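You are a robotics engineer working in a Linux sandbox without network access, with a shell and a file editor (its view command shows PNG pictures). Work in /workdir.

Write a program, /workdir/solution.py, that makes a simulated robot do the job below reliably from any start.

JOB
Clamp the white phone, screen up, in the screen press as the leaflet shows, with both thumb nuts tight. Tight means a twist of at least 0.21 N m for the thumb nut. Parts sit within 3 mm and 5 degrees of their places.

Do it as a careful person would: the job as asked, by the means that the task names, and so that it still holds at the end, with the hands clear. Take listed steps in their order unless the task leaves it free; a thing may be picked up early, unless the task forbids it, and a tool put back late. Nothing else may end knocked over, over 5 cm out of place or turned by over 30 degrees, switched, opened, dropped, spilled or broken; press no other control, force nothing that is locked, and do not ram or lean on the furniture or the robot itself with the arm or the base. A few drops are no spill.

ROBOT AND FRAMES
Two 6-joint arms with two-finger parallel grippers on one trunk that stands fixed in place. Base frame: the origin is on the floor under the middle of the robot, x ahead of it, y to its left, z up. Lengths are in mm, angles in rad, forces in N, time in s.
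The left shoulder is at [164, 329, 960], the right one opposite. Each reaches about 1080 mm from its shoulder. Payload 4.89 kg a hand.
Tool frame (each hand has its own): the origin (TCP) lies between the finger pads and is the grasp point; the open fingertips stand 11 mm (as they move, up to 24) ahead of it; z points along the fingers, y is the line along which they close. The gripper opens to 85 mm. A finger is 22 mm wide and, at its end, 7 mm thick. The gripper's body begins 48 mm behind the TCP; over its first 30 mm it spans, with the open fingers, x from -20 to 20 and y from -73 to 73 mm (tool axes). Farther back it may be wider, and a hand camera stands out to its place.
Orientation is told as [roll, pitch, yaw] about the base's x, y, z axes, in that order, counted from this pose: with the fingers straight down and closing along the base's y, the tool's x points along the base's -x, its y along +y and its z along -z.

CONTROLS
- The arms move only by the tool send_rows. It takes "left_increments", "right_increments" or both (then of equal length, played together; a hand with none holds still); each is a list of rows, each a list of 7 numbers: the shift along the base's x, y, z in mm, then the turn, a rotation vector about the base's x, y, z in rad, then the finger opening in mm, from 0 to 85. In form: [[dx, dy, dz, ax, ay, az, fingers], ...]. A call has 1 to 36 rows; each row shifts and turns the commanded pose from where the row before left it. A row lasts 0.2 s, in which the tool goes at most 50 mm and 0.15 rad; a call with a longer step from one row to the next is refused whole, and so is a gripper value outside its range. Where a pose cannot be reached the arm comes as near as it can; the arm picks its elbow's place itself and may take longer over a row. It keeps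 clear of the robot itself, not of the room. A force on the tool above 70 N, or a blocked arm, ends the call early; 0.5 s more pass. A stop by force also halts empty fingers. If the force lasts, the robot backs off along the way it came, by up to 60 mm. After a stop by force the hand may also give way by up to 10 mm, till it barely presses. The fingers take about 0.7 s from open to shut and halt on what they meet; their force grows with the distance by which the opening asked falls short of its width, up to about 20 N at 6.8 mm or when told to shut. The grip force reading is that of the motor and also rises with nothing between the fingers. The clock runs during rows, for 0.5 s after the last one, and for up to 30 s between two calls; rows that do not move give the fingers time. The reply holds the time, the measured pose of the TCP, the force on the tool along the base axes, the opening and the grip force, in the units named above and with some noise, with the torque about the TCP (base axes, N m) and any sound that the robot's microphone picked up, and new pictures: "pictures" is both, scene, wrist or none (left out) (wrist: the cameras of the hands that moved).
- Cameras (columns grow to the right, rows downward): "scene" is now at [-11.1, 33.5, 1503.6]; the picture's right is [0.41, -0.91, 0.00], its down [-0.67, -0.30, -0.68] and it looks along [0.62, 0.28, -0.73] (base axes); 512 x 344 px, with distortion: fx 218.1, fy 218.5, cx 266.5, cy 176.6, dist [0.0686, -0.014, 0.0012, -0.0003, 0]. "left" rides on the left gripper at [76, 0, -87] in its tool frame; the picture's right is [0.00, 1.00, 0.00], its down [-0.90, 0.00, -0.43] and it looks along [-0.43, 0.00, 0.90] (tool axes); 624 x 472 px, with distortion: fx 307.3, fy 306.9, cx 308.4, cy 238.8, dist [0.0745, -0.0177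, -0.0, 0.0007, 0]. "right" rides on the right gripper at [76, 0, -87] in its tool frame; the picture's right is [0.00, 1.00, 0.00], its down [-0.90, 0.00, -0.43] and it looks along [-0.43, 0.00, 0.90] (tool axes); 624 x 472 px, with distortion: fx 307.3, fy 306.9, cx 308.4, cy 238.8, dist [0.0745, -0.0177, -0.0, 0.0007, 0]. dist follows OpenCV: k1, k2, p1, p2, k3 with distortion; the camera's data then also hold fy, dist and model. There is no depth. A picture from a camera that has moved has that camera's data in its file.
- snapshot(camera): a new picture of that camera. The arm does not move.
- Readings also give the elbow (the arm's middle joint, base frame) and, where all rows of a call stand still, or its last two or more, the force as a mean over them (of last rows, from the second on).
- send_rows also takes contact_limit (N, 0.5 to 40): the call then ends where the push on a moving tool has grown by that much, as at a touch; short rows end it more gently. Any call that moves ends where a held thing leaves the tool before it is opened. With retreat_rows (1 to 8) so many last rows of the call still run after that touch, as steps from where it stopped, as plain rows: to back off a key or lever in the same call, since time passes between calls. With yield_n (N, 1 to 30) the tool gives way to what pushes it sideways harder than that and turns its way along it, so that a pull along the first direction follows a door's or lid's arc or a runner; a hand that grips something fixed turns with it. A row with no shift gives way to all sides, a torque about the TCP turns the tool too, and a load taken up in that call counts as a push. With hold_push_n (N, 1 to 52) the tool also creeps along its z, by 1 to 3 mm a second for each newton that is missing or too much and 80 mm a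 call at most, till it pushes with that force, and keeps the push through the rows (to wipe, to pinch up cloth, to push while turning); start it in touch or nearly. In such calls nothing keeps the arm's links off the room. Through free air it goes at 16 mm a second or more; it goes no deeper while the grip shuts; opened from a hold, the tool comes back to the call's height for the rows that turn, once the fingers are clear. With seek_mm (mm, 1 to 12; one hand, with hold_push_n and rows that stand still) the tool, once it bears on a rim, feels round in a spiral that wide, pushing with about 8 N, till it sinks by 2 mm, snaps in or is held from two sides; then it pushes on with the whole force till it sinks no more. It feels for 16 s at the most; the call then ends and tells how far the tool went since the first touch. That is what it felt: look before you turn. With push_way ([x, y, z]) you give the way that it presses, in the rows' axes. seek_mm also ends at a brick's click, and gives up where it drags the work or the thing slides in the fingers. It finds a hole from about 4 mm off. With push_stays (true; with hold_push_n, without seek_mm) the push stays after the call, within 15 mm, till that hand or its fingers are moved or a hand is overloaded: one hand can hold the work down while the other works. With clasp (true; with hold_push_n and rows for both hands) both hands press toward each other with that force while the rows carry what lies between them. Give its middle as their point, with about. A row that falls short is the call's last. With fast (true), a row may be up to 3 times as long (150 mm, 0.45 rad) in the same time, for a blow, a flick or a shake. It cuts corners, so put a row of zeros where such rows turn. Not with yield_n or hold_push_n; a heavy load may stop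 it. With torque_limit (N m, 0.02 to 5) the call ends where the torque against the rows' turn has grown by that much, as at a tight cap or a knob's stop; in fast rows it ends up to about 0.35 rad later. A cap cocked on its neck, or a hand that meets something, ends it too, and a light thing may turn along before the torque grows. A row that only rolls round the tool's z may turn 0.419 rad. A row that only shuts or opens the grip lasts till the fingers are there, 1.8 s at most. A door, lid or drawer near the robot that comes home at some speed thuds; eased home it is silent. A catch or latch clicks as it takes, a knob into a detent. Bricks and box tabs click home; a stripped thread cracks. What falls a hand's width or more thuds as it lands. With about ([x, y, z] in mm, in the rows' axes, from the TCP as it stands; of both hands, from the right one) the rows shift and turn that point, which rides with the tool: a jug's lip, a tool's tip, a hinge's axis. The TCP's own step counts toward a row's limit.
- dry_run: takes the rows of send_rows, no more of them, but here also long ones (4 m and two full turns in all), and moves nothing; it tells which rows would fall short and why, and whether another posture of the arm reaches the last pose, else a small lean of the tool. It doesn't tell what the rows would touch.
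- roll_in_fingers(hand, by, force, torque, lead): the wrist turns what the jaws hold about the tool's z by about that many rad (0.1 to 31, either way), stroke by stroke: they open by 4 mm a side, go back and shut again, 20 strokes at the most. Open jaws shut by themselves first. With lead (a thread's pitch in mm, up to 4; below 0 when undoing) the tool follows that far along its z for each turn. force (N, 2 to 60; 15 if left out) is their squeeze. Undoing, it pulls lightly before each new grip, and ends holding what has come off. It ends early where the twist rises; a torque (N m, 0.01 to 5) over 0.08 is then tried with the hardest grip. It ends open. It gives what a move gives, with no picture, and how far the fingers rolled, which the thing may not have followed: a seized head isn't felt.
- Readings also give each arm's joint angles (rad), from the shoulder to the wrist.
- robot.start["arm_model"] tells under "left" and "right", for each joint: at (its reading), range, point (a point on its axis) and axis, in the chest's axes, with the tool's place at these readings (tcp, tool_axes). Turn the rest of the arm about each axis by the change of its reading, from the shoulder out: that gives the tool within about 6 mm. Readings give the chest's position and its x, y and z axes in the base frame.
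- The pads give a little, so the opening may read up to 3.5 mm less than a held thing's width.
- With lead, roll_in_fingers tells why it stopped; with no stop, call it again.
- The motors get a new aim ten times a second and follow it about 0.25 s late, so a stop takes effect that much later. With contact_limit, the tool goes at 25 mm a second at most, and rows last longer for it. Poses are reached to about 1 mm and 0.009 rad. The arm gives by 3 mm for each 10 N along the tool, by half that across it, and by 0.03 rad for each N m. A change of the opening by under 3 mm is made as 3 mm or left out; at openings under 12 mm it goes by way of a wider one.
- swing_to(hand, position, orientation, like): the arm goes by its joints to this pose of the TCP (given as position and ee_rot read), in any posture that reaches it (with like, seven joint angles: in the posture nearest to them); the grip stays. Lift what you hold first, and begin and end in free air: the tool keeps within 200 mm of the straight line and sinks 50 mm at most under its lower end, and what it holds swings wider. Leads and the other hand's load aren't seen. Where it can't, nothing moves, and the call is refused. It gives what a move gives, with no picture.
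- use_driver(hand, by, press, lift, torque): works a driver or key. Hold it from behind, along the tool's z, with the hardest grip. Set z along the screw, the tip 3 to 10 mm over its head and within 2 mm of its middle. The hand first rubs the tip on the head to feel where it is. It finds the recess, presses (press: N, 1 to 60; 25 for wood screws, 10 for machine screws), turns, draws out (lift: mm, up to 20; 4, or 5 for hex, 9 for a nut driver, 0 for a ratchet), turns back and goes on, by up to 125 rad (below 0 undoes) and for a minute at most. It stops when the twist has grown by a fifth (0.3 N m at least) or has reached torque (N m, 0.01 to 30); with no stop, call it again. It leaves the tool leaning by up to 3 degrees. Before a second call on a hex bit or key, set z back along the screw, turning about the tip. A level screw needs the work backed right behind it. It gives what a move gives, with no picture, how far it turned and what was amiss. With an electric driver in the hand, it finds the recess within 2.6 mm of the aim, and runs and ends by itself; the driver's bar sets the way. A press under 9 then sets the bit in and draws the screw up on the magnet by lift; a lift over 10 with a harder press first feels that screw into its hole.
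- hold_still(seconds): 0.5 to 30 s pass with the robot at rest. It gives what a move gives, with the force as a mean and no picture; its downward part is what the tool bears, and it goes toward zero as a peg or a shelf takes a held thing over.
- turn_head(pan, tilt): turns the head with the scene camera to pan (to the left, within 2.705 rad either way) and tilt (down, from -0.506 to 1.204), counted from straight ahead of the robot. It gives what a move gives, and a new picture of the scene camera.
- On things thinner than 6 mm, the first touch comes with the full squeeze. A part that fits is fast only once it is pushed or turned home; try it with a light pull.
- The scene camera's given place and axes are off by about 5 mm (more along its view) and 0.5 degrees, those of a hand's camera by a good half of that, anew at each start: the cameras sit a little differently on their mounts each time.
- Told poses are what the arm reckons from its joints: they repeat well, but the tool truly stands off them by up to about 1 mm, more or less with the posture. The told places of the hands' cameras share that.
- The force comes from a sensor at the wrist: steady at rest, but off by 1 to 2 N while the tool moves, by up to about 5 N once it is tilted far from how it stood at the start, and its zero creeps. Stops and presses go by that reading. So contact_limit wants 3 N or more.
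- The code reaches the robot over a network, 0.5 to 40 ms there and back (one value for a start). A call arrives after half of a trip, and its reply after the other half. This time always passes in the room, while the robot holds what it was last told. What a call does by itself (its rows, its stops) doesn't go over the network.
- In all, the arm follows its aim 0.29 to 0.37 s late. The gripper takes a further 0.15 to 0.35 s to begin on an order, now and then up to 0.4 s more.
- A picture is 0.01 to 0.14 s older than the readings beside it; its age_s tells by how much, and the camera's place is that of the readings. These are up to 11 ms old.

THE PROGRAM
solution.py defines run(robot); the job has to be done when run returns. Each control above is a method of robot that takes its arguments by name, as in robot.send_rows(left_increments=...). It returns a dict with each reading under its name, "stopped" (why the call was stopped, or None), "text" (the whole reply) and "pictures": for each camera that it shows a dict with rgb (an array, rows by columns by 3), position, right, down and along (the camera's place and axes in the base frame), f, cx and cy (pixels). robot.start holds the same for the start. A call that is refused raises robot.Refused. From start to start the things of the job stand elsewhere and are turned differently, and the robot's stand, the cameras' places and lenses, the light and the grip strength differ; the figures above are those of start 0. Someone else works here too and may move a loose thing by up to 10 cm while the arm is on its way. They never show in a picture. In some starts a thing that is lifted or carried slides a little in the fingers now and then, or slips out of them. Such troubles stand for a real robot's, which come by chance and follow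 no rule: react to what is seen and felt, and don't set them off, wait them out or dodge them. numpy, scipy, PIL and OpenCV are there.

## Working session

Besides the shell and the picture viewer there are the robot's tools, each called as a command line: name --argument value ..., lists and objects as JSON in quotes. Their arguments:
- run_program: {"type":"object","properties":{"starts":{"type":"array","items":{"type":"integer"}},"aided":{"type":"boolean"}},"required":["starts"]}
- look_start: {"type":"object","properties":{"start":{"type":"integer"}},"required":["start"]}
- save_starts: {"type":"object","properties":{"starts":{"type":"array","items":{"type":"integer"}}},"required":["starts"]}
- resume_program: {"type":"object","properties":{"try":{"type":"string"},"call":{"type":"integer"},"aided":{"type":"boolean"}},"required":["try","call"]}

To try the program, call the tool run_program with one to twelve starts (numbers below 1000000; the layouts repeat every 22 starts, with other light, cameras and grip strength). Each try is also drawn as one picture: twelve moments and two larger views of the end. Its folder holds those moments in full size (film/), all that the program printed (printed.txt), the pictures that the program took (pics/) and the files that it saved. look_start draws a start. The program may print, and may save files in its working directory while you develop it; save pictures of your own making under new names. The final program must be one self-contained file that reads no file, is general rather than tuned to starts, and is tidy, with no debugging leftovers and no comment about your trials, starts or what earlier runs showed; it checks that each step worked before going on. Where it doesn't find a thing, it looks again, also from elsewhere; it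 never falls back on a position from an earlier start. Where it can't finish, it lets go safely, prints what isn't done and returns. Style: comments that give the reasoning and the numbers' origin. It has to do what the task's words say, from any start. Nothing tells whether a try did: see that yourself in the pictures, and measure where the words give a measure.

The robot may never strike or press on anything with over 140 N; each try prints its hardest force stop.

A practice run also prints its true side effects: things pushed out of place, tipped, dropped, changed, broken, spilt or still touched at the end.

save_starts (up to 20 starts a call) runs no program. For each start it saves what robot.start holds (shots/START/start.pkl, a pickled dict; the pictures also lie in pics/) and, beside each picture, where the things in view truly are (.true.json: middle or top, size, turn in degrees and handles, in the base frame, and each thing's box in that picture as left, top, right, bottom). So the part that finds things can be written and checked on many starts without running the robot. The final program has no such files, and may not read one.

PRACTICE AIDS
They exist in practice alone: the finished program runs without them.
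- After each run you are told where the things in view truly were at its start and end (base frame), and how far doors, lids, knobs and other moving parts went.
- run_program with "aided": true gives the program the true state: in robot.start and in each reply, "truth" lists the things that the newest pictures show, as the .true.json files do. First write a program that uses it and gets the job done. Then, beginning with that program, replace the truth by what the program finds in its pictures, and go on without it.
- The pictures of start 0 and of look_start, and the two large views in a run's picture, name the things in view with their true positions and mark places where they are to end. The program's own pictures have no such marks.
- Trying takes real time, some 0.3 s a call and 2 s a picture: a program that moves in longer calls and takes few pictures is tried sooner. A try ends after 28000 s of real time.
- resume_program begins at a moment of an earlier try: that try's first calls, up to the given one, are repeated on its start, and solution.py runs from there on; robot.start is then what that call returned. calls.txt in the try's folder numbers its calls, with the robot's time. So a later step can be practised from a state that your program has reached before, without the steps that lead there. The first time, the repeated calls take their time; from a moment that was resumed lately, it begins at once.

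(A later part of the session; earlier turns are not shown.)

run_program --starts '[17,21,16,19,20,0,1,4,7,10,11,14]'

```text
start 17: the program ran to its end; ended at 1308 s after 531 calls; force stops 0; side effects: none; picture: runs/018_start17/film.png
truly, at the start (base frame, mm): green pad middle [942.0, -10.0, 744.0], turned 115.0 degrees; white phone middle [799.0, -12.0, 745.0], turned -90.0 degrees; red pad middle [941.0, -438.0, 744.0], turned 97.0 degrees; pressure plate middle [813.0, -478.0, 748.0], turned -95.0 degrees; bridge bar middle [686.0, -112.0, 745.0], turned -85.0 degrees; thumb nut middle [942.0, -249.0, 747.0], turned 154.0 degrees; thumb nut middle [946.0, -158.0, 747.0], turned -35.0 degrees; cleaning tray middle [800.0, 185.0, 754.0], turned -90.0 degrees
truly, at the end (base frame, mm): green pad middle [868.0, -215.0, 756.0], turned 90.0 degrees; white phone middle [868.0, -215.0, 765.0], turned -90.0 degrees; red pad middle [869.0, -216.0, 773.0], turned 90.0 degrees; pressure plate middle [868.0, -215.0, 785.0], turned -90.0 degrees; bridge bar middle [868.0, -214.0, 798.0], turned -90.0 degrees; thumb nut middle [942.0, -249.0, 747.0], turned 154.0 degrees; thumb nut middle [1048.0, -176.0, 753.0], turned 103.0 degrees; microfibre cloth middle [823.0, 495.0, 742.0], its own corners [[644.0, 627.0, 741.0], [687.0, 318.0, 741.0], [1002.0, 366.0, 741.0], [957.0, 667.0, 741.0]], 99% lying open
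fitting the green pad: practice drop; trying again
fitting the phone: practice drop; trying again
fitting the red pad: stopped in row 14 (right hand): the held thing left the tool; the commanded pose is now the measured one; trying again
fitting the pressure plate: practice drop; trying again
fitting the pressure plate: stopped in row 6 (right hand): the held thing left the tool; the commanded pose is now the measured one; trying again
fitting the bridge bar: practice drop; trying again
fitting the first thumb nut: stopped in row 8 (right hand): the held thing left the tool; the commanded pose is now the measured one; trying again
fitting the first thumb nut: the arm fell short; trying again
Stopped: the first thumb nut is not to be found. Not done: first thumb nut, second thumb nut, tightening, last check.

start 21: the program ran to its end; ended at 837 s after 379 calls; force stops 0; side effects: none; picture: runs/018_start21/film.png
truly, at the start (base frame, mm): green pad middle [918.0, -30.0, 744.0], turned 119.0 degrees; white phone middle [753.0, -36.0, 745.0], turned -166.0 degrees; red pad middle [941.0, -394.0, 744.0], turned 123.0 degrees; pressure plate middle [687.0, -414.0, 748.0], turned 37.0 degrees; bridge bar middle [694.0, -240.0, 745.0], turned -130.0 degrees; thumb nut middle [803.0, -234.0, 747.0], turned -8.0 degrees; thumb nut middle [815.0, -453.0, 747.0], turned -6.0 degrees; cleaning tray middle [800.0, 185.0, 754.0], turned -90.0 degrees
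truly, at the end (base frame, mm): green pad middle [869.0, -215.0, 756.0], turned 90.0 degrees; white phone middle [868.0, -215.0, 765.0], turned 90.0 degrees; red pad middle [869.0, -214.0, 773.0], turned 90.0 degrees; pressure plate middle [868.0, -215.0, 785.0], turned 90.0 degrees; bridge bar middle [868.0, -214.0, 798.0], turned -90.0 degrees; thumb nut middle [868.0, -125.0, 818.0], turned 117.0 degrees; thumb nut middle [868.0, -305.0, 818.0], turned -78.0 degrees; microfibre cloth middle [823.0, 495.0, 742.0], its own corners [[644.0, 627.0, 741.0], [687.0, 318.0, 741.0], [1002.0, 366.0, 741.0], [957.0, 667.0, 741.0]], 99% lying open; swab tube middle [718.0, 730.0, 779.0], turned -90.0 degrees; dust brush middle [708.0, 815.0, 781.0], turned -90.0 degrees; air blower middle [838.0, 735.0, 792.0], turned -90.0 degrees
fitting the green pad: practice drop; trying again
fitting the phone: practice drop; trying again
fitting the red pad: practice drop; trying again
fitting the pressure plate: practice drop; trying again
fitting the bridge bar: practice drop; trying again
fitting the first thumb nut: practice drop; trying again
fitting the second thumb nut: practice drop; trying again
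The phone is clamped; each thumb nut took a twist of 0.24 N m or more.

start 16: the program ran to its end; ended at 799 s after 384 calls; force stops 0; side effects: none; picture: runs/018_start16/film.png
truly, at the start (base frame, mm): green pad middle [909.0, -83.0, 744.0], turned -126.0 degrees; white phone middle [762.0, -90.0, 745.0], turned 43.0 degrees; red pad middle [891.0, -470.0, 744.0], turned 114.0 degrees; pressure plate middle [729.0, -390.0, 748.0], turned -91.0 degrees; bridge bar middle [641.0, -430.0, 745.0], turned 106.0 degrees; thumb nut middle [793.0, -363.0, 747.0], turned 87.0 degrees; thumb nut middle [699.0, -235.0, 747.0], turned 46.0 degrees
truly, at the end (base frame, mm): green pad middle [869.0, -265.0, 756.0], turned -90.0 degrees; white phone middle [868.0, -265.0, 765.0], turned 89.0 degrees; red pad middle [868.0, -265.0, 773.0], turned 90.0 degrees; pressure plate middle [868.0, -264.0, 785.0], turned -90.0 degrees; bridge bar middle [869.0, -266.0, 798.0], turned 90.0 degrees; thumb nut middle [868.0, -175.0, 818.0], turned 140.0 degrees; thumb nut middle [868.0, -355.0, 818.0], turned 74.0 degrees; swab tube middle [718.0, 680.0, 779.0], turned -90.0 degrees; microfibre cloth middle [823.0, 445.0, 742.0], its own corners [[644.0, 577.0, 741.0], [687.0, 268.0, 741.0], [1002.0, 316.0, 741.0], [957.0, 617.0, 741.0]], 99% lying open
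fitting the green pad: practice drop; trying again
fitting the phone: the phone is not where it was; trying again
fitting the phone: practice drop; trying again
fitting the red pad: practice drop; trying again
fitting the pressure plate: stopped in row 9 (right hand): the held thing left the tool; the commanded pose is now the measured one; trying again
fitting the bridge bar: practice drop; trying again
fitting the first thumb nut: practice drop; trying again
fitting the second thumb nut: practice drop; trying again
The phone is clamped; each thumb nut took a twist of 0.24 N m or more.

start 19: the program ran to its end; ended at 1836 s after 655 calls; force stops 0; side effects: none; picture: runs/018_start19/film.png
truly, at the start (base frame, mm): green pad middle [941.0, -117.0, 744.0], turned 82.0 degrees; white phone middle [762.0, -134.0, 745.0], turned -95.0 degrees; red pad middle [909.0, -525.0, 744.0], turned -95.0 degrees; pressure plate middle [687.0, -510.0, 748.0], turned -3.0 degrees; bridge bar middle [727.0, -355.0, 745.0], turned -80.0 degrees; thumb nut middle [654.0, -197.0, 747.0], turned -88.0 degrees; thumb nut middle [939.0, -276.0, 747.0], turned 117.0 degrees
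truly, at the end (base frame, mm): green pad middle [868.0, -315.0, 756.0], turned 90.0 degrees; white phone middle [868.0, -315.0, 765.0], turned -90.0 degrees; red pad middle [868.0, -315.0, 773.0], turned -90.0 degrees; pressure plate middle [849.0, -316.0, 788.0], turned 90.0 degrees; bridge bar middle [727.0, -355.0, 745.0], turned -80.0 degrees; thumb nut middle [654.0, -197.0, 747.0], turned -88.0 degrees; microfibre cloth middle [823.0, 396.0, 742.0], its own corners [[644.0, 527.0, 741.0], [687.0, 227.0, 741.0], [1002.0, 266.0, 741.0], [957.0, 567.0, 741.0]], 98% lying open
fitting the green pad: practice drop; trying again
fitting the phone: stopped in row 6 (right hand): the held thing left the tool; the commanded pose is now the measured one; trying again
fitting the phone: practice drop; trying again
fitting the red pad: practice drop; trying again
fitting the pressure plate: practice drop; trying again
fitting the pressure plate: there is no room to take or to push the pressure plate; trying again
fitting the pressure plate: the fingers did not get the pressure plate; trying again
fitting the pressure plate: the fingers did not get the pressure plate; trying again
fitting the pressure plate: the fingers did not get the pressure plate; trying again
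fitting the pressure plate: the fingers did not get the pressure plate; trying again
fitting the pressure plate: the fingers did not get the pressure plate; trying again
fitting the pressure plate: the arm fell short; trying again
fitting the pressure plate: the fingers did not get the pressure plate; trying again
fitting the pressure plate: the fingers did not get the pressure plate; trying again
fitting the pressure plate: the fingers did not get the pressure plate; trying again
fitting the pressure plate: the fingers did not get the pressure plate; trying again
fitting the pressure plate: the arm fell short; trying again
fitting the pressure plate: the fingers did not get the pressure plate; trying again
fitting the pressure plate: the arm fell short; trying again
fitting the pressure plate: the fingers did not get the pressure plate; trying again
fitting the pressure plate: the fingers did not get the pressure plate; trying again
fitting the pressure plate: the arm fell short; trying again
fitting the pressure plate: the fingers did not get the pressure plate; trying again
Stopped: fitting the pressure plate did not work out. Not done: pressure plate, bridge bar, first thumb nut, second thumb nut, tightening, last check.

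start 20: the program ran to its end; ended at 1636 s after 653 calls; force stops 0; side effects: none; picture: runs/018_start20/film.png
truly, at the start (base frame, mm): green pad middle [961.0, -18.0, 744.0], turned -89.0 degrees; white phone middle [824.0, -29.0, 745.0], turned -73.0 degrees; red pad middle [893.0, -388.0, 744.0], turned 161.0 degrees; pressure plate middle [741.0, -269.0, 748.0], turned -73.0 degrees; bridge bar middle [651.0, -264.0, 745.0], turned -97.0 degrees; thumb nut middle [940.0, -239.0, 747.0], turned 40.0 degrees; thumb nut middle [727.0, -129.0, 747.0], turned -38.0 degrees
truly, at the end (base frame, mm): green pad middle [868.0, -215.0, 756.0], turned -90.0 degrees; white phone middle [868.0, -215.0, 765.0], turned -90.0 degrees; red pad middle [868.0, -216.0, 773.0], turned 90.0 degrees; pressure plate middle [868.0, -215.0, 785.0], turned -90.0 degrees; bridge bar middle [868.0, -215.0, 800.0], turned -90.0 degrees; thumb nut middle [929.0, -97.0, 747.0], turned 158.0 degrees; thumb nut middle [727.0, -129.0, 747.0], turned -38.0 degrees; swab tube middle [718.0, 730.0, 779.0], turned -90.0 degrees; microfibre cloth middle [823.0, 495.0, 742.0], its own corners [[644.0, 627.0, 741.0], [687.0, 318.0, 741.0], [1002.0, 366.0, 741.0], [957.0, 667.0, 741.0]], 99% lying open
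fitting the green pad: practice drop; trying again
fitting the phone: practice drop; trying again
fitting the red pad: practice drop; trying again
fitting the pressure plate: practice drop; trying again
fitting the bridge bar: the bridge bar is not where it was; trying again
fitting the bridge bar: practice drop; trying again
fitting the first thumb nut: practice drop; trying again
fitting the first thumb nut: the arm fell short; trying again
fitting the first thumb nut: the arm fell short; trying again
fitting the first thumb nut: the first thumb nut is not where it was; trying again
fitting the first thumb nut: the first thumb nut is not where it was; trying again
fitting the first thumb nut: the first thumb nut is not where it was; trying again
fitting the first thumb nut: the first thumb nut is not where it was; trying again
fitting the first thumb nut: the first thumb nut is not where it was; trying again
fitting the first thumb nut: the first thumb nut is not where it was; trying again
fitting the first thumb nut: the first thumb nut is not where it was; trying again
fitting the first thumb nut: the first thumb nut is not where it was; trying again
fitting the first thumb nut: the first thumb nut is not where it was; trying again
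Stopped: fitting the first thumb nut did not work out. Not done: first thumb nut, second thumb nut, tightening, last check.

start 0: the program ran to its end; ended at 803 s after 365 calls; force stops 0; side effects: none; picture: runs/018_start0/film.png
truly, at the start (base frame, mm): green pad middle [687.0, 661.0, 744.0], turned -145.0 degrees; white phone middle [466.0, 522.0, 745.0], turned -93.0 degrees; red pad middle [879.0, 296.0, 744.0], turned 134.0 degrees; pressure plate middle [810.0, 207.0, 748.0], turned 121.0 degrees; bridge bar middle [625.0, 282.0, 745.0], turned 135.0 degrees; thumb nut middle [582.0, 571.0, 747.0], turned -17.0 degrees; thumb nut middle [593.0, 448.0, 747.0], turned 5.0 degrees; cleaning tray middle [399.0, 732.0, 754.0], turned -45.0 degrees
truly, at the end (base frame, mm): green pad middle [731.0, 497.0, 756.0], turned 135.0 degrees; white phone middle [730.0, 497.0, 765.0], turned -45.0 degrees; red pad middle [731.0, 496.0, 773.0], turned 135.0 degrees; pressure plate middle [731.0, 497.0, 785.0], turned 135.0 degrees; bridge bar middle [731.0, 497.0, 798.0], turned 135.0 degrees; thumb nut middle [667.0, 561.0, 818.0], turned 5.0 degrees; thumb nut middle [794.0, 433.0, 818.0], turned -69.0 degrees
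fitting the green pad: the green pad is not where it was; trying again
fitting the green pad: practice drop; trying again
fitting the phone: stopped in row 19 (left hand): the held thing left the tool; the commanded pose is now the measured one; trying again
fitting the red pad: practice drop; trying again
fitting the pressure plate: practice drop; trying again
fitting the bridge bar: practice drop; trying again
fitting the first thumb nut: practice drop; trying again
fitting the second thumb nut: practice drop; trying again
The phone is clamped; each thumb nut took a twist of 0.24 N m or more.

start 1: the program ran to its end; ended at 1950 s after 775 calls; force stops 0; side effects: none; picture: runs/018_start1/film.png
truly, at the start (base frame, mm): green pad middle [849.0, 2.0, 744.0], turned -23.0 degrees; white phone middle [714.0, -61.0, 745.0], turned 93.0 degrees; red pad middle [820.0, -464.0, 744.0], turned 172.0 degrees; pressure plate middle [762.0, -302.0, 748.0], turned 123.0 degrees; bridge bar middle [642.0, -211.0, 745.0], turned 96.0 degrees; thumb nut middle [952.0, -103.0, 747.0], turned -47.0 degrees; thumb nut middle [739.0, -171.0, 747.0], turned 139.0 degrees
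truly, at the end (base frame, mm): green pad middle [868.0, -215.0, 756.0], turned -90.0 degrees; white phone middle [868.0, -215.0, 765.0], turned 90.0 degrees; red pad middle [869.0, -215.0, 773.0], turned -90.0 degrees; pressure plate middle [868.0, -216.0, 785.0], turned 90.0 degrees; bridge bar middle [868.0, -215.0, 801.0], turned 90.0 degrees; thumb nut middle [868.0, -125.0, 818.0], turned -41.0 degrees; thumb nut middle [836.0, -304.0, 759.0], turned -179.0 degrees; microfibre cloth middle [823.0, 495.0, 742.0], its own corners [[644.0, 627.0, 741.0], [687.0, 318.0, 741.0], [1002.0, 366.0, 741.0], [957.0, 667.0, 741.0]], 99% lying open
fitting the green pad: practice drop; trying again
fitting the phone: practice drop; trying again
fitting the red pad: practice drop; trying again
fitting the pressure plate: practice drop; trying again
fitting the bridge bar: practice drop; trying again
fitting the first thumb nut: practice drop; trying again
fitting the second thumb nut: practice drop; trying again
fitting the second thumb nut: there is no room to take or to push the second thumb nut; trying again
fitting the second thumb nut: there is no room to take or to push the second thumb nut; trying again
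fitting the second thumb nut: there is no room to take or to push the second thumb nut; trying again
fitting the second thumb nut: there is no room to take or to push the second thumb nut; trying again
fitting the second thumb nut: the arm fell short; trying again
fitting the second thumb nut: the arm fell short; trying again
Stopped: fitting the second thumb nut did not work out. Not done: second thumb nut, tightening, last check.

start 4: the program ran to its end; ended at 1437 s after 567 calls; force stops 0; side effects: none; picture: runs/018_start4/film.png
truly, at the start (base frame, mm): green pad middle [877.0, -30.0, 744.0], turned -87.0 degrees; white phone middle [725.0, -156.0, 745.0], turned -83.0 degrees; red pad middle [871.0, -452.0, 744.0], turned 133.0 degrees; pressure plate middle [732.0, -421.0, 748.0], turned 108.0 degrees; bridge bar middle [644.0, -87.0, 745.0], turned -98.0 degrees; thumb nut middle [966.0, -184.0, 747.0], turned 62.0 degrees; thumb nut middle [980.0, -133.0, 747.0], turned 98.0 degrees
truly, at the end (base frame, mm): green pad middle [867.0, -215.0, 756.0], turned -90.0 degrees; white phone middle [868.0, -215.0, 765.0], turned -91.0 degrees; red pad middle [868.0, -214.0, 773.0], turned 90.0 degrees; pressure plate middle [867.0, -215.0, 785.0], turned 90.0 degrees; bridge bar middle [868.0, -214.0, 798.0], turned -90.0 degrees; thumb nut middle [868.0, -125.0, 818.0], turned -40.0 degrees; thumb nut middle [980.0, -133.0, 747.0], turned 98.0 degrees
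fitting the green pad: practice drop; trying again
fitting the phone: practice drop; trying again
fitting the red pad: practice drop; trying again
fitting the red pad: stopped in row 4 (right hand): the held thing left the tool; the commanded pose is now the measured one; trying again
fitting the pressure plate: practice drop; trying again
fitting the bridge bar: practice drop; trying again
fitting the first thumb nut: stopped in row 7 (right hand): the held thing left the tool; the commanded pose is now the measured one; trying again
fitting the first thumb nut: the first thumb nut is not where it was; trying again
fitting the first thumb nut: the first thumb nut is not where it was; trying again
fitting the first thumb nut: the first thumb nut is not where it was; trying again
fitting the first thumb nut: the first thumb nut is not where it was; trying again
fitting the first thumb nut: the first thumb nut is not where it was; trying again
fitting the first thumb nut: the first thumb nut is not where it was; trying again
fitting the first thumb nut: the first thumb nut is not where it was; trying again
fitting the first thumb nut: the first thumb nut is not where it was; trying again
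fitting the first thumb nut: the first thumb nut is not where it was; trying again
fitting the first thumb nut: the first thumb nut is not where it was; trying again
fitting the first thumb nut: the first thumb nut is not where it was; trying again
fitting the first thumb nut: the first thumb nut is not where it was; trying again
fitting the first thumb nut: the first thumb nut is not where it was; trying again
fitting the first thumb nut: the first thumb nut is not where it was; trying again
fitting the first thumb nut: the first thumb nut is not where it was; trying again
fitting the first thumb nut: practice drop; trying again
Stopped: fitting the first thumb nut did not work out. Not done: first thumb nut, second thumb nut, tightening, last check.

start 7: the program ran to its end; ended at 1308 s after 775 calls; force stops 0; side effects: none; picture: runs/018_start7/film.png
truly, at the start (base frame, mm): green pad middle [905.0, -67.0, 744.0], turned 3.0 degrees; white phone middle [745.0, -22.0, 745.0], turned 108.0 degrees; red pad middle [956.0, -479.0, 744.0], turned -99.0 degrees; pressure plate middle [719.0, -426.0, 748.0], turned -22.0 degrees; bridge bar middle [690.0, -222.0, 745.0], turned -82.0 degrees; thumb nut middle [782.0, -171.0, 747.0], turned 155.0 degrees; thumb nut middle [773.0, -277.0, 747.0], turned -130.0 degrees
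truly, at the end (base frame, mm): green pad middle [868.0, -216.0, 756.0], turned -90.0 degrees; white phone middle [868.0, -215.0, 765.0], turned 90.0 degrees; red pad middle [868.0, -216.0, 773.0], turned -90.0 degrees; pressure plate middle [768.0, -72.0, 748.0], turned -90.0 degrees; bridge bar middle [690.0, -222.0, 745.0], turned -82.0 degrees; thumb nut middle [780.0, -171.0, 747.0], turned 155.0 degrees; thumb nut middle [772.0, -277.0, 747.0], turned -130.0 degrees; swab tube middle [718.0, 730.0, 779.0], turned -90.0 degrees; microfibre cloth middle [823.0, 495.0, 742.0], its own corners [[644.0, 627.0, 741.0], [687.0, 318.0, 741.0], [1002.0, 366.0, 741.0], [957.0, 667.0, 741.0]], 99% lying open
fitting the green pad: practice drop; trying again
fitting the phone: practice drop; trying again
fitting the phone: stopped in row 3 (right hand): the held thing left the tool; the commanded pose is now the measured one; trying again
fitting the red pad: practice drop; trying again
fitting the pressure plate: practice drop; trying again
fitting the pressure plate: the arm fell short; trying again
fitting the pressure plate: the arm fell short; trying again
fitting the pressure plate: the arm fell short; trying again
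fitting the pressure plate: the arm fell short; trying again
fitting the pressure plate: the arm fell short; trying again
fitting the pressure plate: the arm fell short; trying again
fitting the pressure plate: the arm fell short; trying again
fitting the pressure plate: the arm fell short; trying again
fitting the pressure plate: the arm fell short; trying again
fitting the pressure plate: the arm fell short; trying again
fitting the pressure plate: the arm fell short; trying again
fitting the pressure plate: the arm fell short; trying again
fitting the pressure plate: the arm fell short; trying again
fitting the pressure plate: the arm fell short; trying again
fitting the pressure plate: the arm fell short; trying again
fitting the pressure plate: the arm fell short; trying again
fitting the pressure plate: the arm fell short; trying again
fitting the pressure plate: the arm fell short; trying again
fitting the pressure plate: the arm fell short; trying again
fitting the pressure plate: the arm fell short; trying again
fitting the pressure plate: the arm fell short; trying again
fitting the pressure plate: the arm fell short; trying again
fitting the pressure plate: the arm fell short; trying again
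Stopped: fitting the pressure plate did not work out. Not done: pressure plate, bridge bar, first thumb nut, second thumb nut, tightening, last check.

start 10: the program ran to its end; ended at 2070 s after 808 calls; force stops 0; side effects: none; picture: runs/018_start10/film.png
truly, at the start (base frame, mm): green pad middle [882.0, -21.0, 744.0], turned -29.0 degrees; white phone middle [753.0, -9.0, 745.0], turned -92.0 degrees; red pad middle [821.0, -446.0, 744.0], turned -87.0 degrees; pressure plate middle [715.0, -312.0, 748.0], turned -173.0 degrees; bridge bar middle [678.0, -140.0, 745.0], turned 90.0 degrees; thumb nut middle [752.0, -158.0, 747.0], turned 54.0 degrees; thumb nut middle [627.0, -176.0, 747.0], turned 81.0 degrees; leaflet middle [1033.0, -331.0, 873.0], turned -103.0 degrees
truly, at the end (base frame, mm): green pad middle [868.0, -214.0, 756.0], turned -90.0 degrees; white phone middle [869.0, -215.0, 765.0], turned -90.0 degrees; red pad middle [868.0, -215.0, 773.0], turned -90.0 degrees; pressure plate middle [868.0, -215.0, 785.0], turned -90.0 degrees; bridge bar middle [869.0, -214.0, 798.0], turned 90.0 degrees; thumb nut middle [868.0, -125.0, 818.0], turned 49.0 degrees; thumb nut middle [841.0, -302.0, 759.0], turned 49.0 degrees; leaflet middle [1033.0, -331.0, 873.0], turned -103.0 degrees; microfibre cloth middle [823.0, 495.0, 742.0], its own corners [[644.0, 627.0, 741.0], [687.0, 318.0, 741.0], [1002.0, 366.0, 741.0], [957.0, 667.0, 741.0]], 99% lying open
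fitting the green pad: practice drop; trying again
fitting the green pad: stopped in row 16 (right hand): the held thing left the tool; the commanded pose is now the measured one; trying again
fitting the phone: stopped in row 6 (right hand): the held thing left the tool; the commanded pose is now the measured one; trying again
fitting the phone: stopped in row 12 (right hand): the held thing left the tool; the commanded pose is now the measured one; trying again
fitting the red pad: practice drop; trying again
fitting the pressure plate: practice drop; trying again
fitting the bridge bar: stopped in row 6 (right hand): the held thing left the tool; the commanded pose is now the measured one; trying again
fitting the bridge bar: practice drop; trying again
fitting the first thumb nut: practice drop; trying again
fitting the second thumb nut: practice drop; trying again
fitting the second thumb nut: the second thumb nut is not where it was; trying again
fitting the second thumb nut: the second thumb nut is not where it was; trying again
fitting the second thumb nut: the second thumb nut is not where it was; trying again
fitting the second thumb nut: the second thumb nut is not where it was; trying again
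fitting the second thumb nut: there is no room to take or to push the second thumb nut; trying again
fitting the second thumb nut: there is no room to take or to push the second thumb nut; trying again
fitting the second thumb nut: there is no room to take or to push the second thumb nut; trying again
fitting the second thumb nut: there is no room to take or to push the second thumb nut; trying again
fitting the second thumb nut: there is no room to take or to push the second thumb nut; trying again
fitting the second thumb nut: there is no room to take or to push the second thumb nut; trying again
Stopped: fitting the second thumb nut did not work out. Not done: second thumb nut, tightening, last check.

start 11: the program ran to its end; ended at 739 s after 334 calls; force stops 0; side effects: none; picture: runs/018_start11/film.png
truly, at the start (base frame, mm): green pad middle [1040.0, -41.0, 744.0], turned -167.0 degrees; white phone middle [779.0, -65.0, 745.0], turned -6.0 degrees; red pad middle [902.0, -476.0, 744.0], turned 65.0 degrees; pressure plate middle [761.0, -509.0, 748.0], turned -66.0 degrees; bridge bar middle [705.0, -223.0, 745.0], turned -104.0 degrees; thumb nut middle [800.0, -180.0, 747.0], turned 163.0 degrees; thumb nut middle [808.0, -318.0, 747.0], turned 104.0 degrees; cleaning tray middle [850.0, 135.0, 754.0], turned -90.0 degrees
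truly, at the end (base frame, mm): green pad middle [918.0, -265.0, 756.0], turned -90.0 degrees; white phone middle [918.0, -265.0, 765.0], turned -90.0 degrees; red pad middle [918.0, -265.0, 773.0], turned 90.0 degrees; pressure plate middle [917.0, -265.0, 785.0], turned -90.0 degrees; bridge bar middle [705.0, -223.0, 745.0], turned -104.0 degrees; thumb nut middle [800.0, -180.0, 747.0], turned 163.0 degrees; thumb nut middle [802.0, -319.0, 747.0], turned 109.0 degrees; microfibre cloth middle [873.0, 445.0, 742.0], its own corners [[694.0, 577.0, 741.0], [737.0, 268.0, 741.0], [1052.0, 316.0, 741.0], [1007.0, 617.0, 741.0]], 99% lying open; swab tube middle [768.0, 680.0, 779.0], turned -90.0 degrees
trying again
fitting the pressure plate: practice drop; trying again
fitting the pressure plate: stopped in row 3 (right hand): the held thing left the tool; the commanded pose is now the measured one; trying again
fitting the pressure plate: there is no room to take or to push the pressure plate; trying again
fitting the pressure plate: there is no room to take or to push the pressure plate; trying again
fitting the pressure plate: there is no room to take or to push the pressure plate; trying again
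fitting the pressure plate: there is no room to take or to push the pressure plate; trying again
fitting the pressure plate: there is no room to take or to push the pressure plate; trying again
fitting the pressure plate: there is no room to take or to push the pressure plate; trying again
fitting the pressure plate: there is no room to take or to push the pressure plate; trying again
fitting the pressure plate: there is no room to take or to push the pressure plate; trying again
fitting the pressure plate: there is no room to take or to push the pressure plate; trying again
fitting the pressure plate: there is no room to take or to push the pressure plate; trying again
fitting the pressure plate: there is no room to take or to push the pressure plate; trying again
fitting the pressure plate: there is no room to take or to push the pressure plate; trying again
fitting the pressure plate: there is no room to take or to push the pressure plate; trying again
fitting the pressure plate: there is no room to take or to push the pressure plate; trying again
fitting the pressure plate: there is no room to take or to push the pressure plate; trying again
fitting the pressure plate: there is no room to take or to push the pressure plate; trying again
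fitting the pressure plate: there is no room to take or to push the pressure plate; trying again
fitting the pressure plate: there is no room to take or to push the pressure plate; trying again
fitting the pressure plate: there is no room to take or to push the pressure plate; trying again
fitting the pressure plate: there is no room to take or to push the pressure plate; trying again
fitting the pressure plate: there is no room to take or to push the pressure plate; trying again
fitting the pressure plate: there is no room to take or to push the pressure plate; trying again
Stopped: fitting the pressure plate did not work out. Not done: pressure plate, bridge bar, first thumb nut, second thumb nut, tightening, last check.

start 14: the program ran to its end; ended at 777 s after 329 calls; force stops 0; side effects: none; picture: runs/018_start14/film.png
truly, at the start (base frame, mm): green pad middle [774.0, -76.0, 744.0], turned -100.0 degrees; white phone middle [958.0, -231.0, 745.0], turned -102.0 degrees; red pad middle [915.0, -424.0, 744.0], turned -114.0 degrees; pressure plate middle [707.0, -444.0, 748.0], turned 139.0 degrees; bridge bar middle [650.0, -245.0, 745.0], turned -91.0 degrees; thumb nut middle [695.0, 17.0, 747.0], turned -149.0 degrees; thumb nut middle [825.0, -514.0, 747.0], turned -4.0 degrees; cleaning tray middle [800.0, 185.0, 754.0], turned -90.0 degrees
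truly, at the end (base frame, mm): green pad middle [868.0, -215.0, 756.0], turned -90.0 degrees; white phone middle [868.0, -215.0, 765.0], turned -90.0 degrees; red pad middle [869.0, -215.0, 773.0], turned -90.0 degrees; pressure plate middle [865.0, -215.0, 787.0], turned 89.0 degrees; bridge bar middle [650.0, -245.0, 745.0], turned -91.0 degrees; thumb nut middle [695.0, 17.0, 747.0], turned -149.0 degrees; thumb nut middle [825.0, -514.0, 747.0], turned -4.0 degrees; swab tube middle [718.0, 730.0, 779.0], turned -90.0 degrees; microfibre cloth middle [823.0, 495.0, 742.0], its own corners [[644.0, 627.0, 741.0], [687.0, 318.0, 741.0], [1002.0, 366.0, 741.0], [957.0, 667.0, 741.0]], 99% lying open
trying again
fitting the pressure plate: practice drop; trying again
fitting the pressure plate: stopped in row 3 (right hand): the held thing left the tool; the commanded pose is now the measured one; trying again
fitting the pressure plate: there is no room to take or to push the pressure plate; trying again
fitting the pressure plate: there is no room to take or to push the pressure plate; trying again
fitting the pressure plate: there is no room to take or to push the pressure plate; trying again
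fitting the pressure plate: there is no room to take or to push the pressure plate; trying again
fitting the pressure plate: there is no room to take or to push the pressure plate; trying again
fitting the pressure plate: there is no room to take or to push the pressure plate; trying again
fitting the pressure plate: there is no room to take or to push the pressure plate; trying again
fitting the pressure plate: there is no room to take or to push the pressure plate; trying again
fitting the pressure plate: there is no room to take or to push the pressure plate; trying again
fitting the pressure plate: there is no room to take or to push the pressure plate; trying again
fitting the pressure plate: there is no room to take or to push the pressure plate; trying again
fitting the pressure plate: there is no room to take or to push the pressure plate; trying again
fitting the pressure plate: there is no room to take or to push the pressure plate; trying again
fitting the pressure plate: there is no room to take or to push the pressure plate; trying again
fitting the pressure plate: there is no room to take or to push the pressure plate; trying again
fitting the pressure plate: there is no room to take or to push the pressure plate; trying again
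fitting the pressure plate: there is no room to take or to push the pressure plate; trying again
fitting the pressure plate: there is no room to take or to push the pressure plate; trying again
fitting the pressure plate: there is no room to take or to push the pressure plate; trying again
fitting the pressure plate: there is no room to take or to push the pressure plate; trying again
fitting the pressure plate: there is no room to take or to push the pressure plate; trying again
fitting the pressure plate: there is no room to take or to push the pressure plate; trying again
Stopped: fitting the pressure plate did not work out. Not done: pressure plate, bridge bar, first thumb nut, second thumb nut, tightening, last check.
```

```bash
cd /workdir && wc -l src/*.py && cat build.sh && cat src/1_shapes.py
```

```text
  204 src/1_shapes.py
  359 src/2_vision.py
  132 src/3_arm.py
  207 src/4_bench.py
  850 src/5_job.py
   64 src/9_debug.py
 1816 total
cd /workdir
if [ "$1" = final ]; then cat src/[1-5]_*.py > solution.py; else cat src/[1-5]_*.py src/9_debug.py $2 > solution.py; fi
python3 -m py_compile solution.py
"""Clamp the phone in the screen press.

The leaflet's order is: green pad, phone (screen up), red pad, pressure plate (boss up),
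bridge bar over both studs, two thumb nuts. One arm does it all. Every thing is found by
its colour and then measured by fitting its known outline to the hand camera's pictures.
Lengths are in mm, angles in rad, and a pose is a 4 x 4 matrix.
"""
import functools
import itertools
from collections import namedtuple

import cv2
import numpy as np
from numpy.linalg import inv, norm
from scipy.ndimage import gaussian_filter1d, maximum_filter1d
from scipy.optimize import differential_evolution
from scipy.spatial import ConvexHull
from scipy.spatial.transform import Rotation

# ---------------------------------------------------------------------------- geometry

UP = np.array([0.0, 0.0, 1.0])
DEGREE = np.pi / 180
FINGERS_DOWN = np.diag([-1.0, 1.0, -1.0, 1.0])  # the tool at roll = pitch = yaw = 0


def pose(at=(0, 0, 0), turn=(0, 0, 0)):
    T = np.eye(4)
    T[:3, :3] = cv2.Rodrigues(np.array(turn, float))[0]
    T[:3, 3] = at
    return T


def apply(T, points):
    return np.asarray(points, float) @ T[:3, :3].T + T[:3, 3]


def moved(T, shift=(0, 0, 0), turn=(0, 0, 0)):
    """T shifted, and turned about its own origin, both along the base's axes."""
    return pose(T[:3, 3] + shift, turn) @ pose(-T[:3, 3]) @ T


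def turn_between(A, B):
    return Rotation.from_matrix(B[:3, :3] @ A[:3, :3].T).as_rotvec()


def tilt(T):
    return np.arccos(np.clip(T[2, 2], -1, 1))


def heading(T):
    return np.arctan2(T[1, 0], T[0, 0])


def ramp(x, low, high):
    """0 at low, 1 at high, straight between them."""
    return np.clip((x - low) / (high - low), 0, 1)


# ------------------------------------------------------------------------------ shapes

class Solid:
    """A convex body. Its stuff says what it looks like; a traced one is used to measure."""

    def __init__(self, stuff, corners, traced=True):
        self.stuff, self.traced = stuff, traced
        self.corners = np.array(corners, float)
        self.planes = np.unique(ConvexHull(self.corners).equations.round(6), axis=0)

    def entry(self, eyes, rays):
        """How far each ray runs before it enters the body; infinite where it misses."""
        outside = eyes @ self.planes[:, :3].T + self.planes[:, 3]
        rate = rays @ self.planes[:, :3].T + 1e-12
        run = -outside / rate
        near = np.where(rate < 0, run, 0).max(-1)
        far = np.where(rate > 0, run, np.inf).min(-1)
        return np.where(near < far, near, np.inf)


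def box(xs, ys, zs):
    return list(itertools.product(xs, ys, zs))


def prism(plan, low, high):
    return [(x, y, z) for x, y in plan for z in (low, high)]


def face(plan, z):
    return prism(plan, z - 0.04, z)


def circle(radius, x=0.0, count=32):
    angles = np.arange(count) * 2 * np.pi / count
    return [(x + radius * np.cos(a), radius * np.sin(a)) for a in angles]


def rounded(half_length, half_width, radius):
    return [(i * (half_length - radius + radius * np.cos(a)),
             j * (half_width - radius + radius * np.sin(a)))
            for i in (-1, 1) for j in (-1, 1) for a in np.linspace(0, np.pi / 2, 5)]


class Shape:
    """A rigid thing, with its origin in the middle of its underside and x along it.

    The first solid is the face that it is searched by. grip is the range of heights over
    which its sides can be held.
    """

    def __init__(self, solids, grip=(0, 0)):
        self.solids, self.grip = solids, grip
        self.stuff = solids[0].stuff
        self.face = solids[0].corners.max(0)
        self.corners = np.concatenate([s.corners for s in solids])
        self.length, self.width, _ = np.ptp(self.corners, axis=0)
        self.height = self.corners[:, 2].max()
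        self.round = self.length < 1.1 * self.width
        self.middle = np.mean(grip) * UP

    def underside(self, margin=0):
        """Points all over the underside, and over a margin around it."""
        half = np.array([self.length, self.width]) / 2 + margin
        points = np.array(box(*(np.linspace(-h, h, int(h / 3) + 2) for h in half), (0,)))
        return points[norm(points, axis=1) < 1.1 * half[0]] if self.round else points


# The sizes of the kit were triangulated from close pictures of the hand camera.
BASE_TOP, GUIDE_TOP, STUD_TOP = 12.0, 41.0, 74.0  # over the bench
STUD_X = 90.0  # each stud, from the middle of the press
THREAD_LEAD = 1.25  # M8
ON_THREAD = STUD_TOP - 3.5  # a nut slips this far over its stud before the thread begins


def press_shape():
    """Blue base, two black U-guides with chamfered lips (0.7 mm of play a side), studs."""
    solids = [Solid("blue", box((-111.7, 111.7), (-47.7, 47.7), (1.6, 11.2))
                    + box((-111.1, 111.1), (-47.1, 47.1), (1.0, 11.8)))]
    wall, lip = (BASE_TOP, GUIDE_TOP - 3), (GUIDE_TOP,)
    for i in (-1, 1):
        solids.append(Solid("black", box((66.7 * i, 71.6 * i), (-35.35, 35.35), wall)
                            + box((69.0 * i, 71.6 * i), (-35.35, 35.35), lip)))
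        for j in (-1, 1):
            solids.append(Solid("black", box((46.1 * i, 66.7 * i), (30.45 * j, 35.35 * j), wall)
                                + box((46.1 * i, 66.7 * i), (32.8 * j, 35.35 * j), lip)))
        solids.append(Solid("steel", prism(circle(4.5, STUD_X * i, 12), BASE_TOP, STUD_TOP),
                            traced=False))
    return Shape(solids)


def pad_shape(colour, width=59.4):
    return Shape([Solid(colour, prism(rounded(65.9, width / 2, 6), 0.4, 8))], grip=(0, 8))


def faced_shape(stuff, plan, grip, *more):
    """A metal part: its sides mirror what is around it, so only the top face is traced."""
    low, top = grip
    return Shape([Solid(stuff, face(plan, top)),
                  Solid("side", prism(plan, low, top - 0.05), traced=False), *more], grip)


def hand_shape(opening):
    """What the hand camera sees of the gripper: palm, fingers and their links."""
    end, half = fingertip(opening), opening / 2
    bodies = [box((-20, 20), (-40, 40), (-78, -52))]
    for j in (-1, 1):
        bodies.append(box((-11.5, 11.5), (j * (half - 0.3), j * (half + 8)), (end + 0.5,))
                      + box((-11.5, 11.5), (j * (half - 0.3), j * (half + 15)),
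                            (end - 20, end - 40)))
        bodies.append(box((-15, 15), (j * (half + 4), j * (half + 31)), (end - 38, end - 60))
                      + box((-20, 20), (j * 6, j * 73), (-60, -78)))
    return Shape([Solid("hand", corners, traced=False) for corners in bodies])


def fingertip(opening):
    """How far the fingertips stand ahead of the TCP; from touching a table at each opening."""
    return float(np.interp(opening, (0, 24, 45, 60, 72, 85), (24.3, 24, 21.9, 19.2, 16.1, 11.1)))


PRESS = press_shape()
GUIDES_AND_STUDS = Shape(PRESS.solids[1:])
PHONE = Shape([Solid("neutral", face(rounded(66, 29.35, 6.8), 9.4)),  # the white rim
               Solid("screen", face(rounded(64.1, 27.8, 4.9), 9.5)),
               Solid("side", prism(rounded(66, 29.7, 7), 0, 9.3), traced=False)], grip=(0, 9))
PLATE = faced_shape("grey", rounded(65.8, 29.6, 5.7), (0, 7.8),
                    Solid("steel", prism(circle(16, count=16), 7.8, 16), traced=False))
BAR = faced_shape("orange", rounded(105.85, 11.9, 0.1), (0, 9.9),
                  *[Solid("hole", face(circle(4.75, STUD_X * i), 9.95)) for i in (-1, 1)])
COLLAR = Solid("side", prism(circle(8, count=16), 0.1, 5), traced=False)
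NUT = faced_shape("yellow", circle(14.57), (5, 14.95),  # a knurled disc on a narrow collar
                  Solid("hole", face(circle(4.29), 15)), COLLAR)
NUT_FROM_BELOW = Shape([Solid("yellow", face(circle(14.57), 5)), NUT.solids[1],
                        Solid("hole", face(circle(4.29), 0.05)), COLLAR])
# An A3 sheet that leans back by 30 degrees; the origin is the middle of its lower edge.
LEAFLET = Shape([Solid("paper", box((-213, 213), (-3, 195), (0,))
                       + box((-213, 213), (-3,), (8,))
                       + box((-213, 213), (146, 156), (268,)), traced=False)])

# Leaflet steps 2 to 6: each part lies on the one before. The nuts of step 7 lie on the bar.
STACK = {"green pad": pad_shape("green"), "phone": PHONE, "red pad": pad_shape("red"),
         "pressure plate": PLATE, "bridge bar": BAR}
NUTS = ("first thumb nut", "second thumb nut")
PARTS = {**STACK, **{name: NUT for name in NUTS}}
SEAT_HEIGHT = dict(zip(PARTS, (BASE_TOP, 20.0, 29.3, 37.3, 53.3, 63.3, 63.3)))
```

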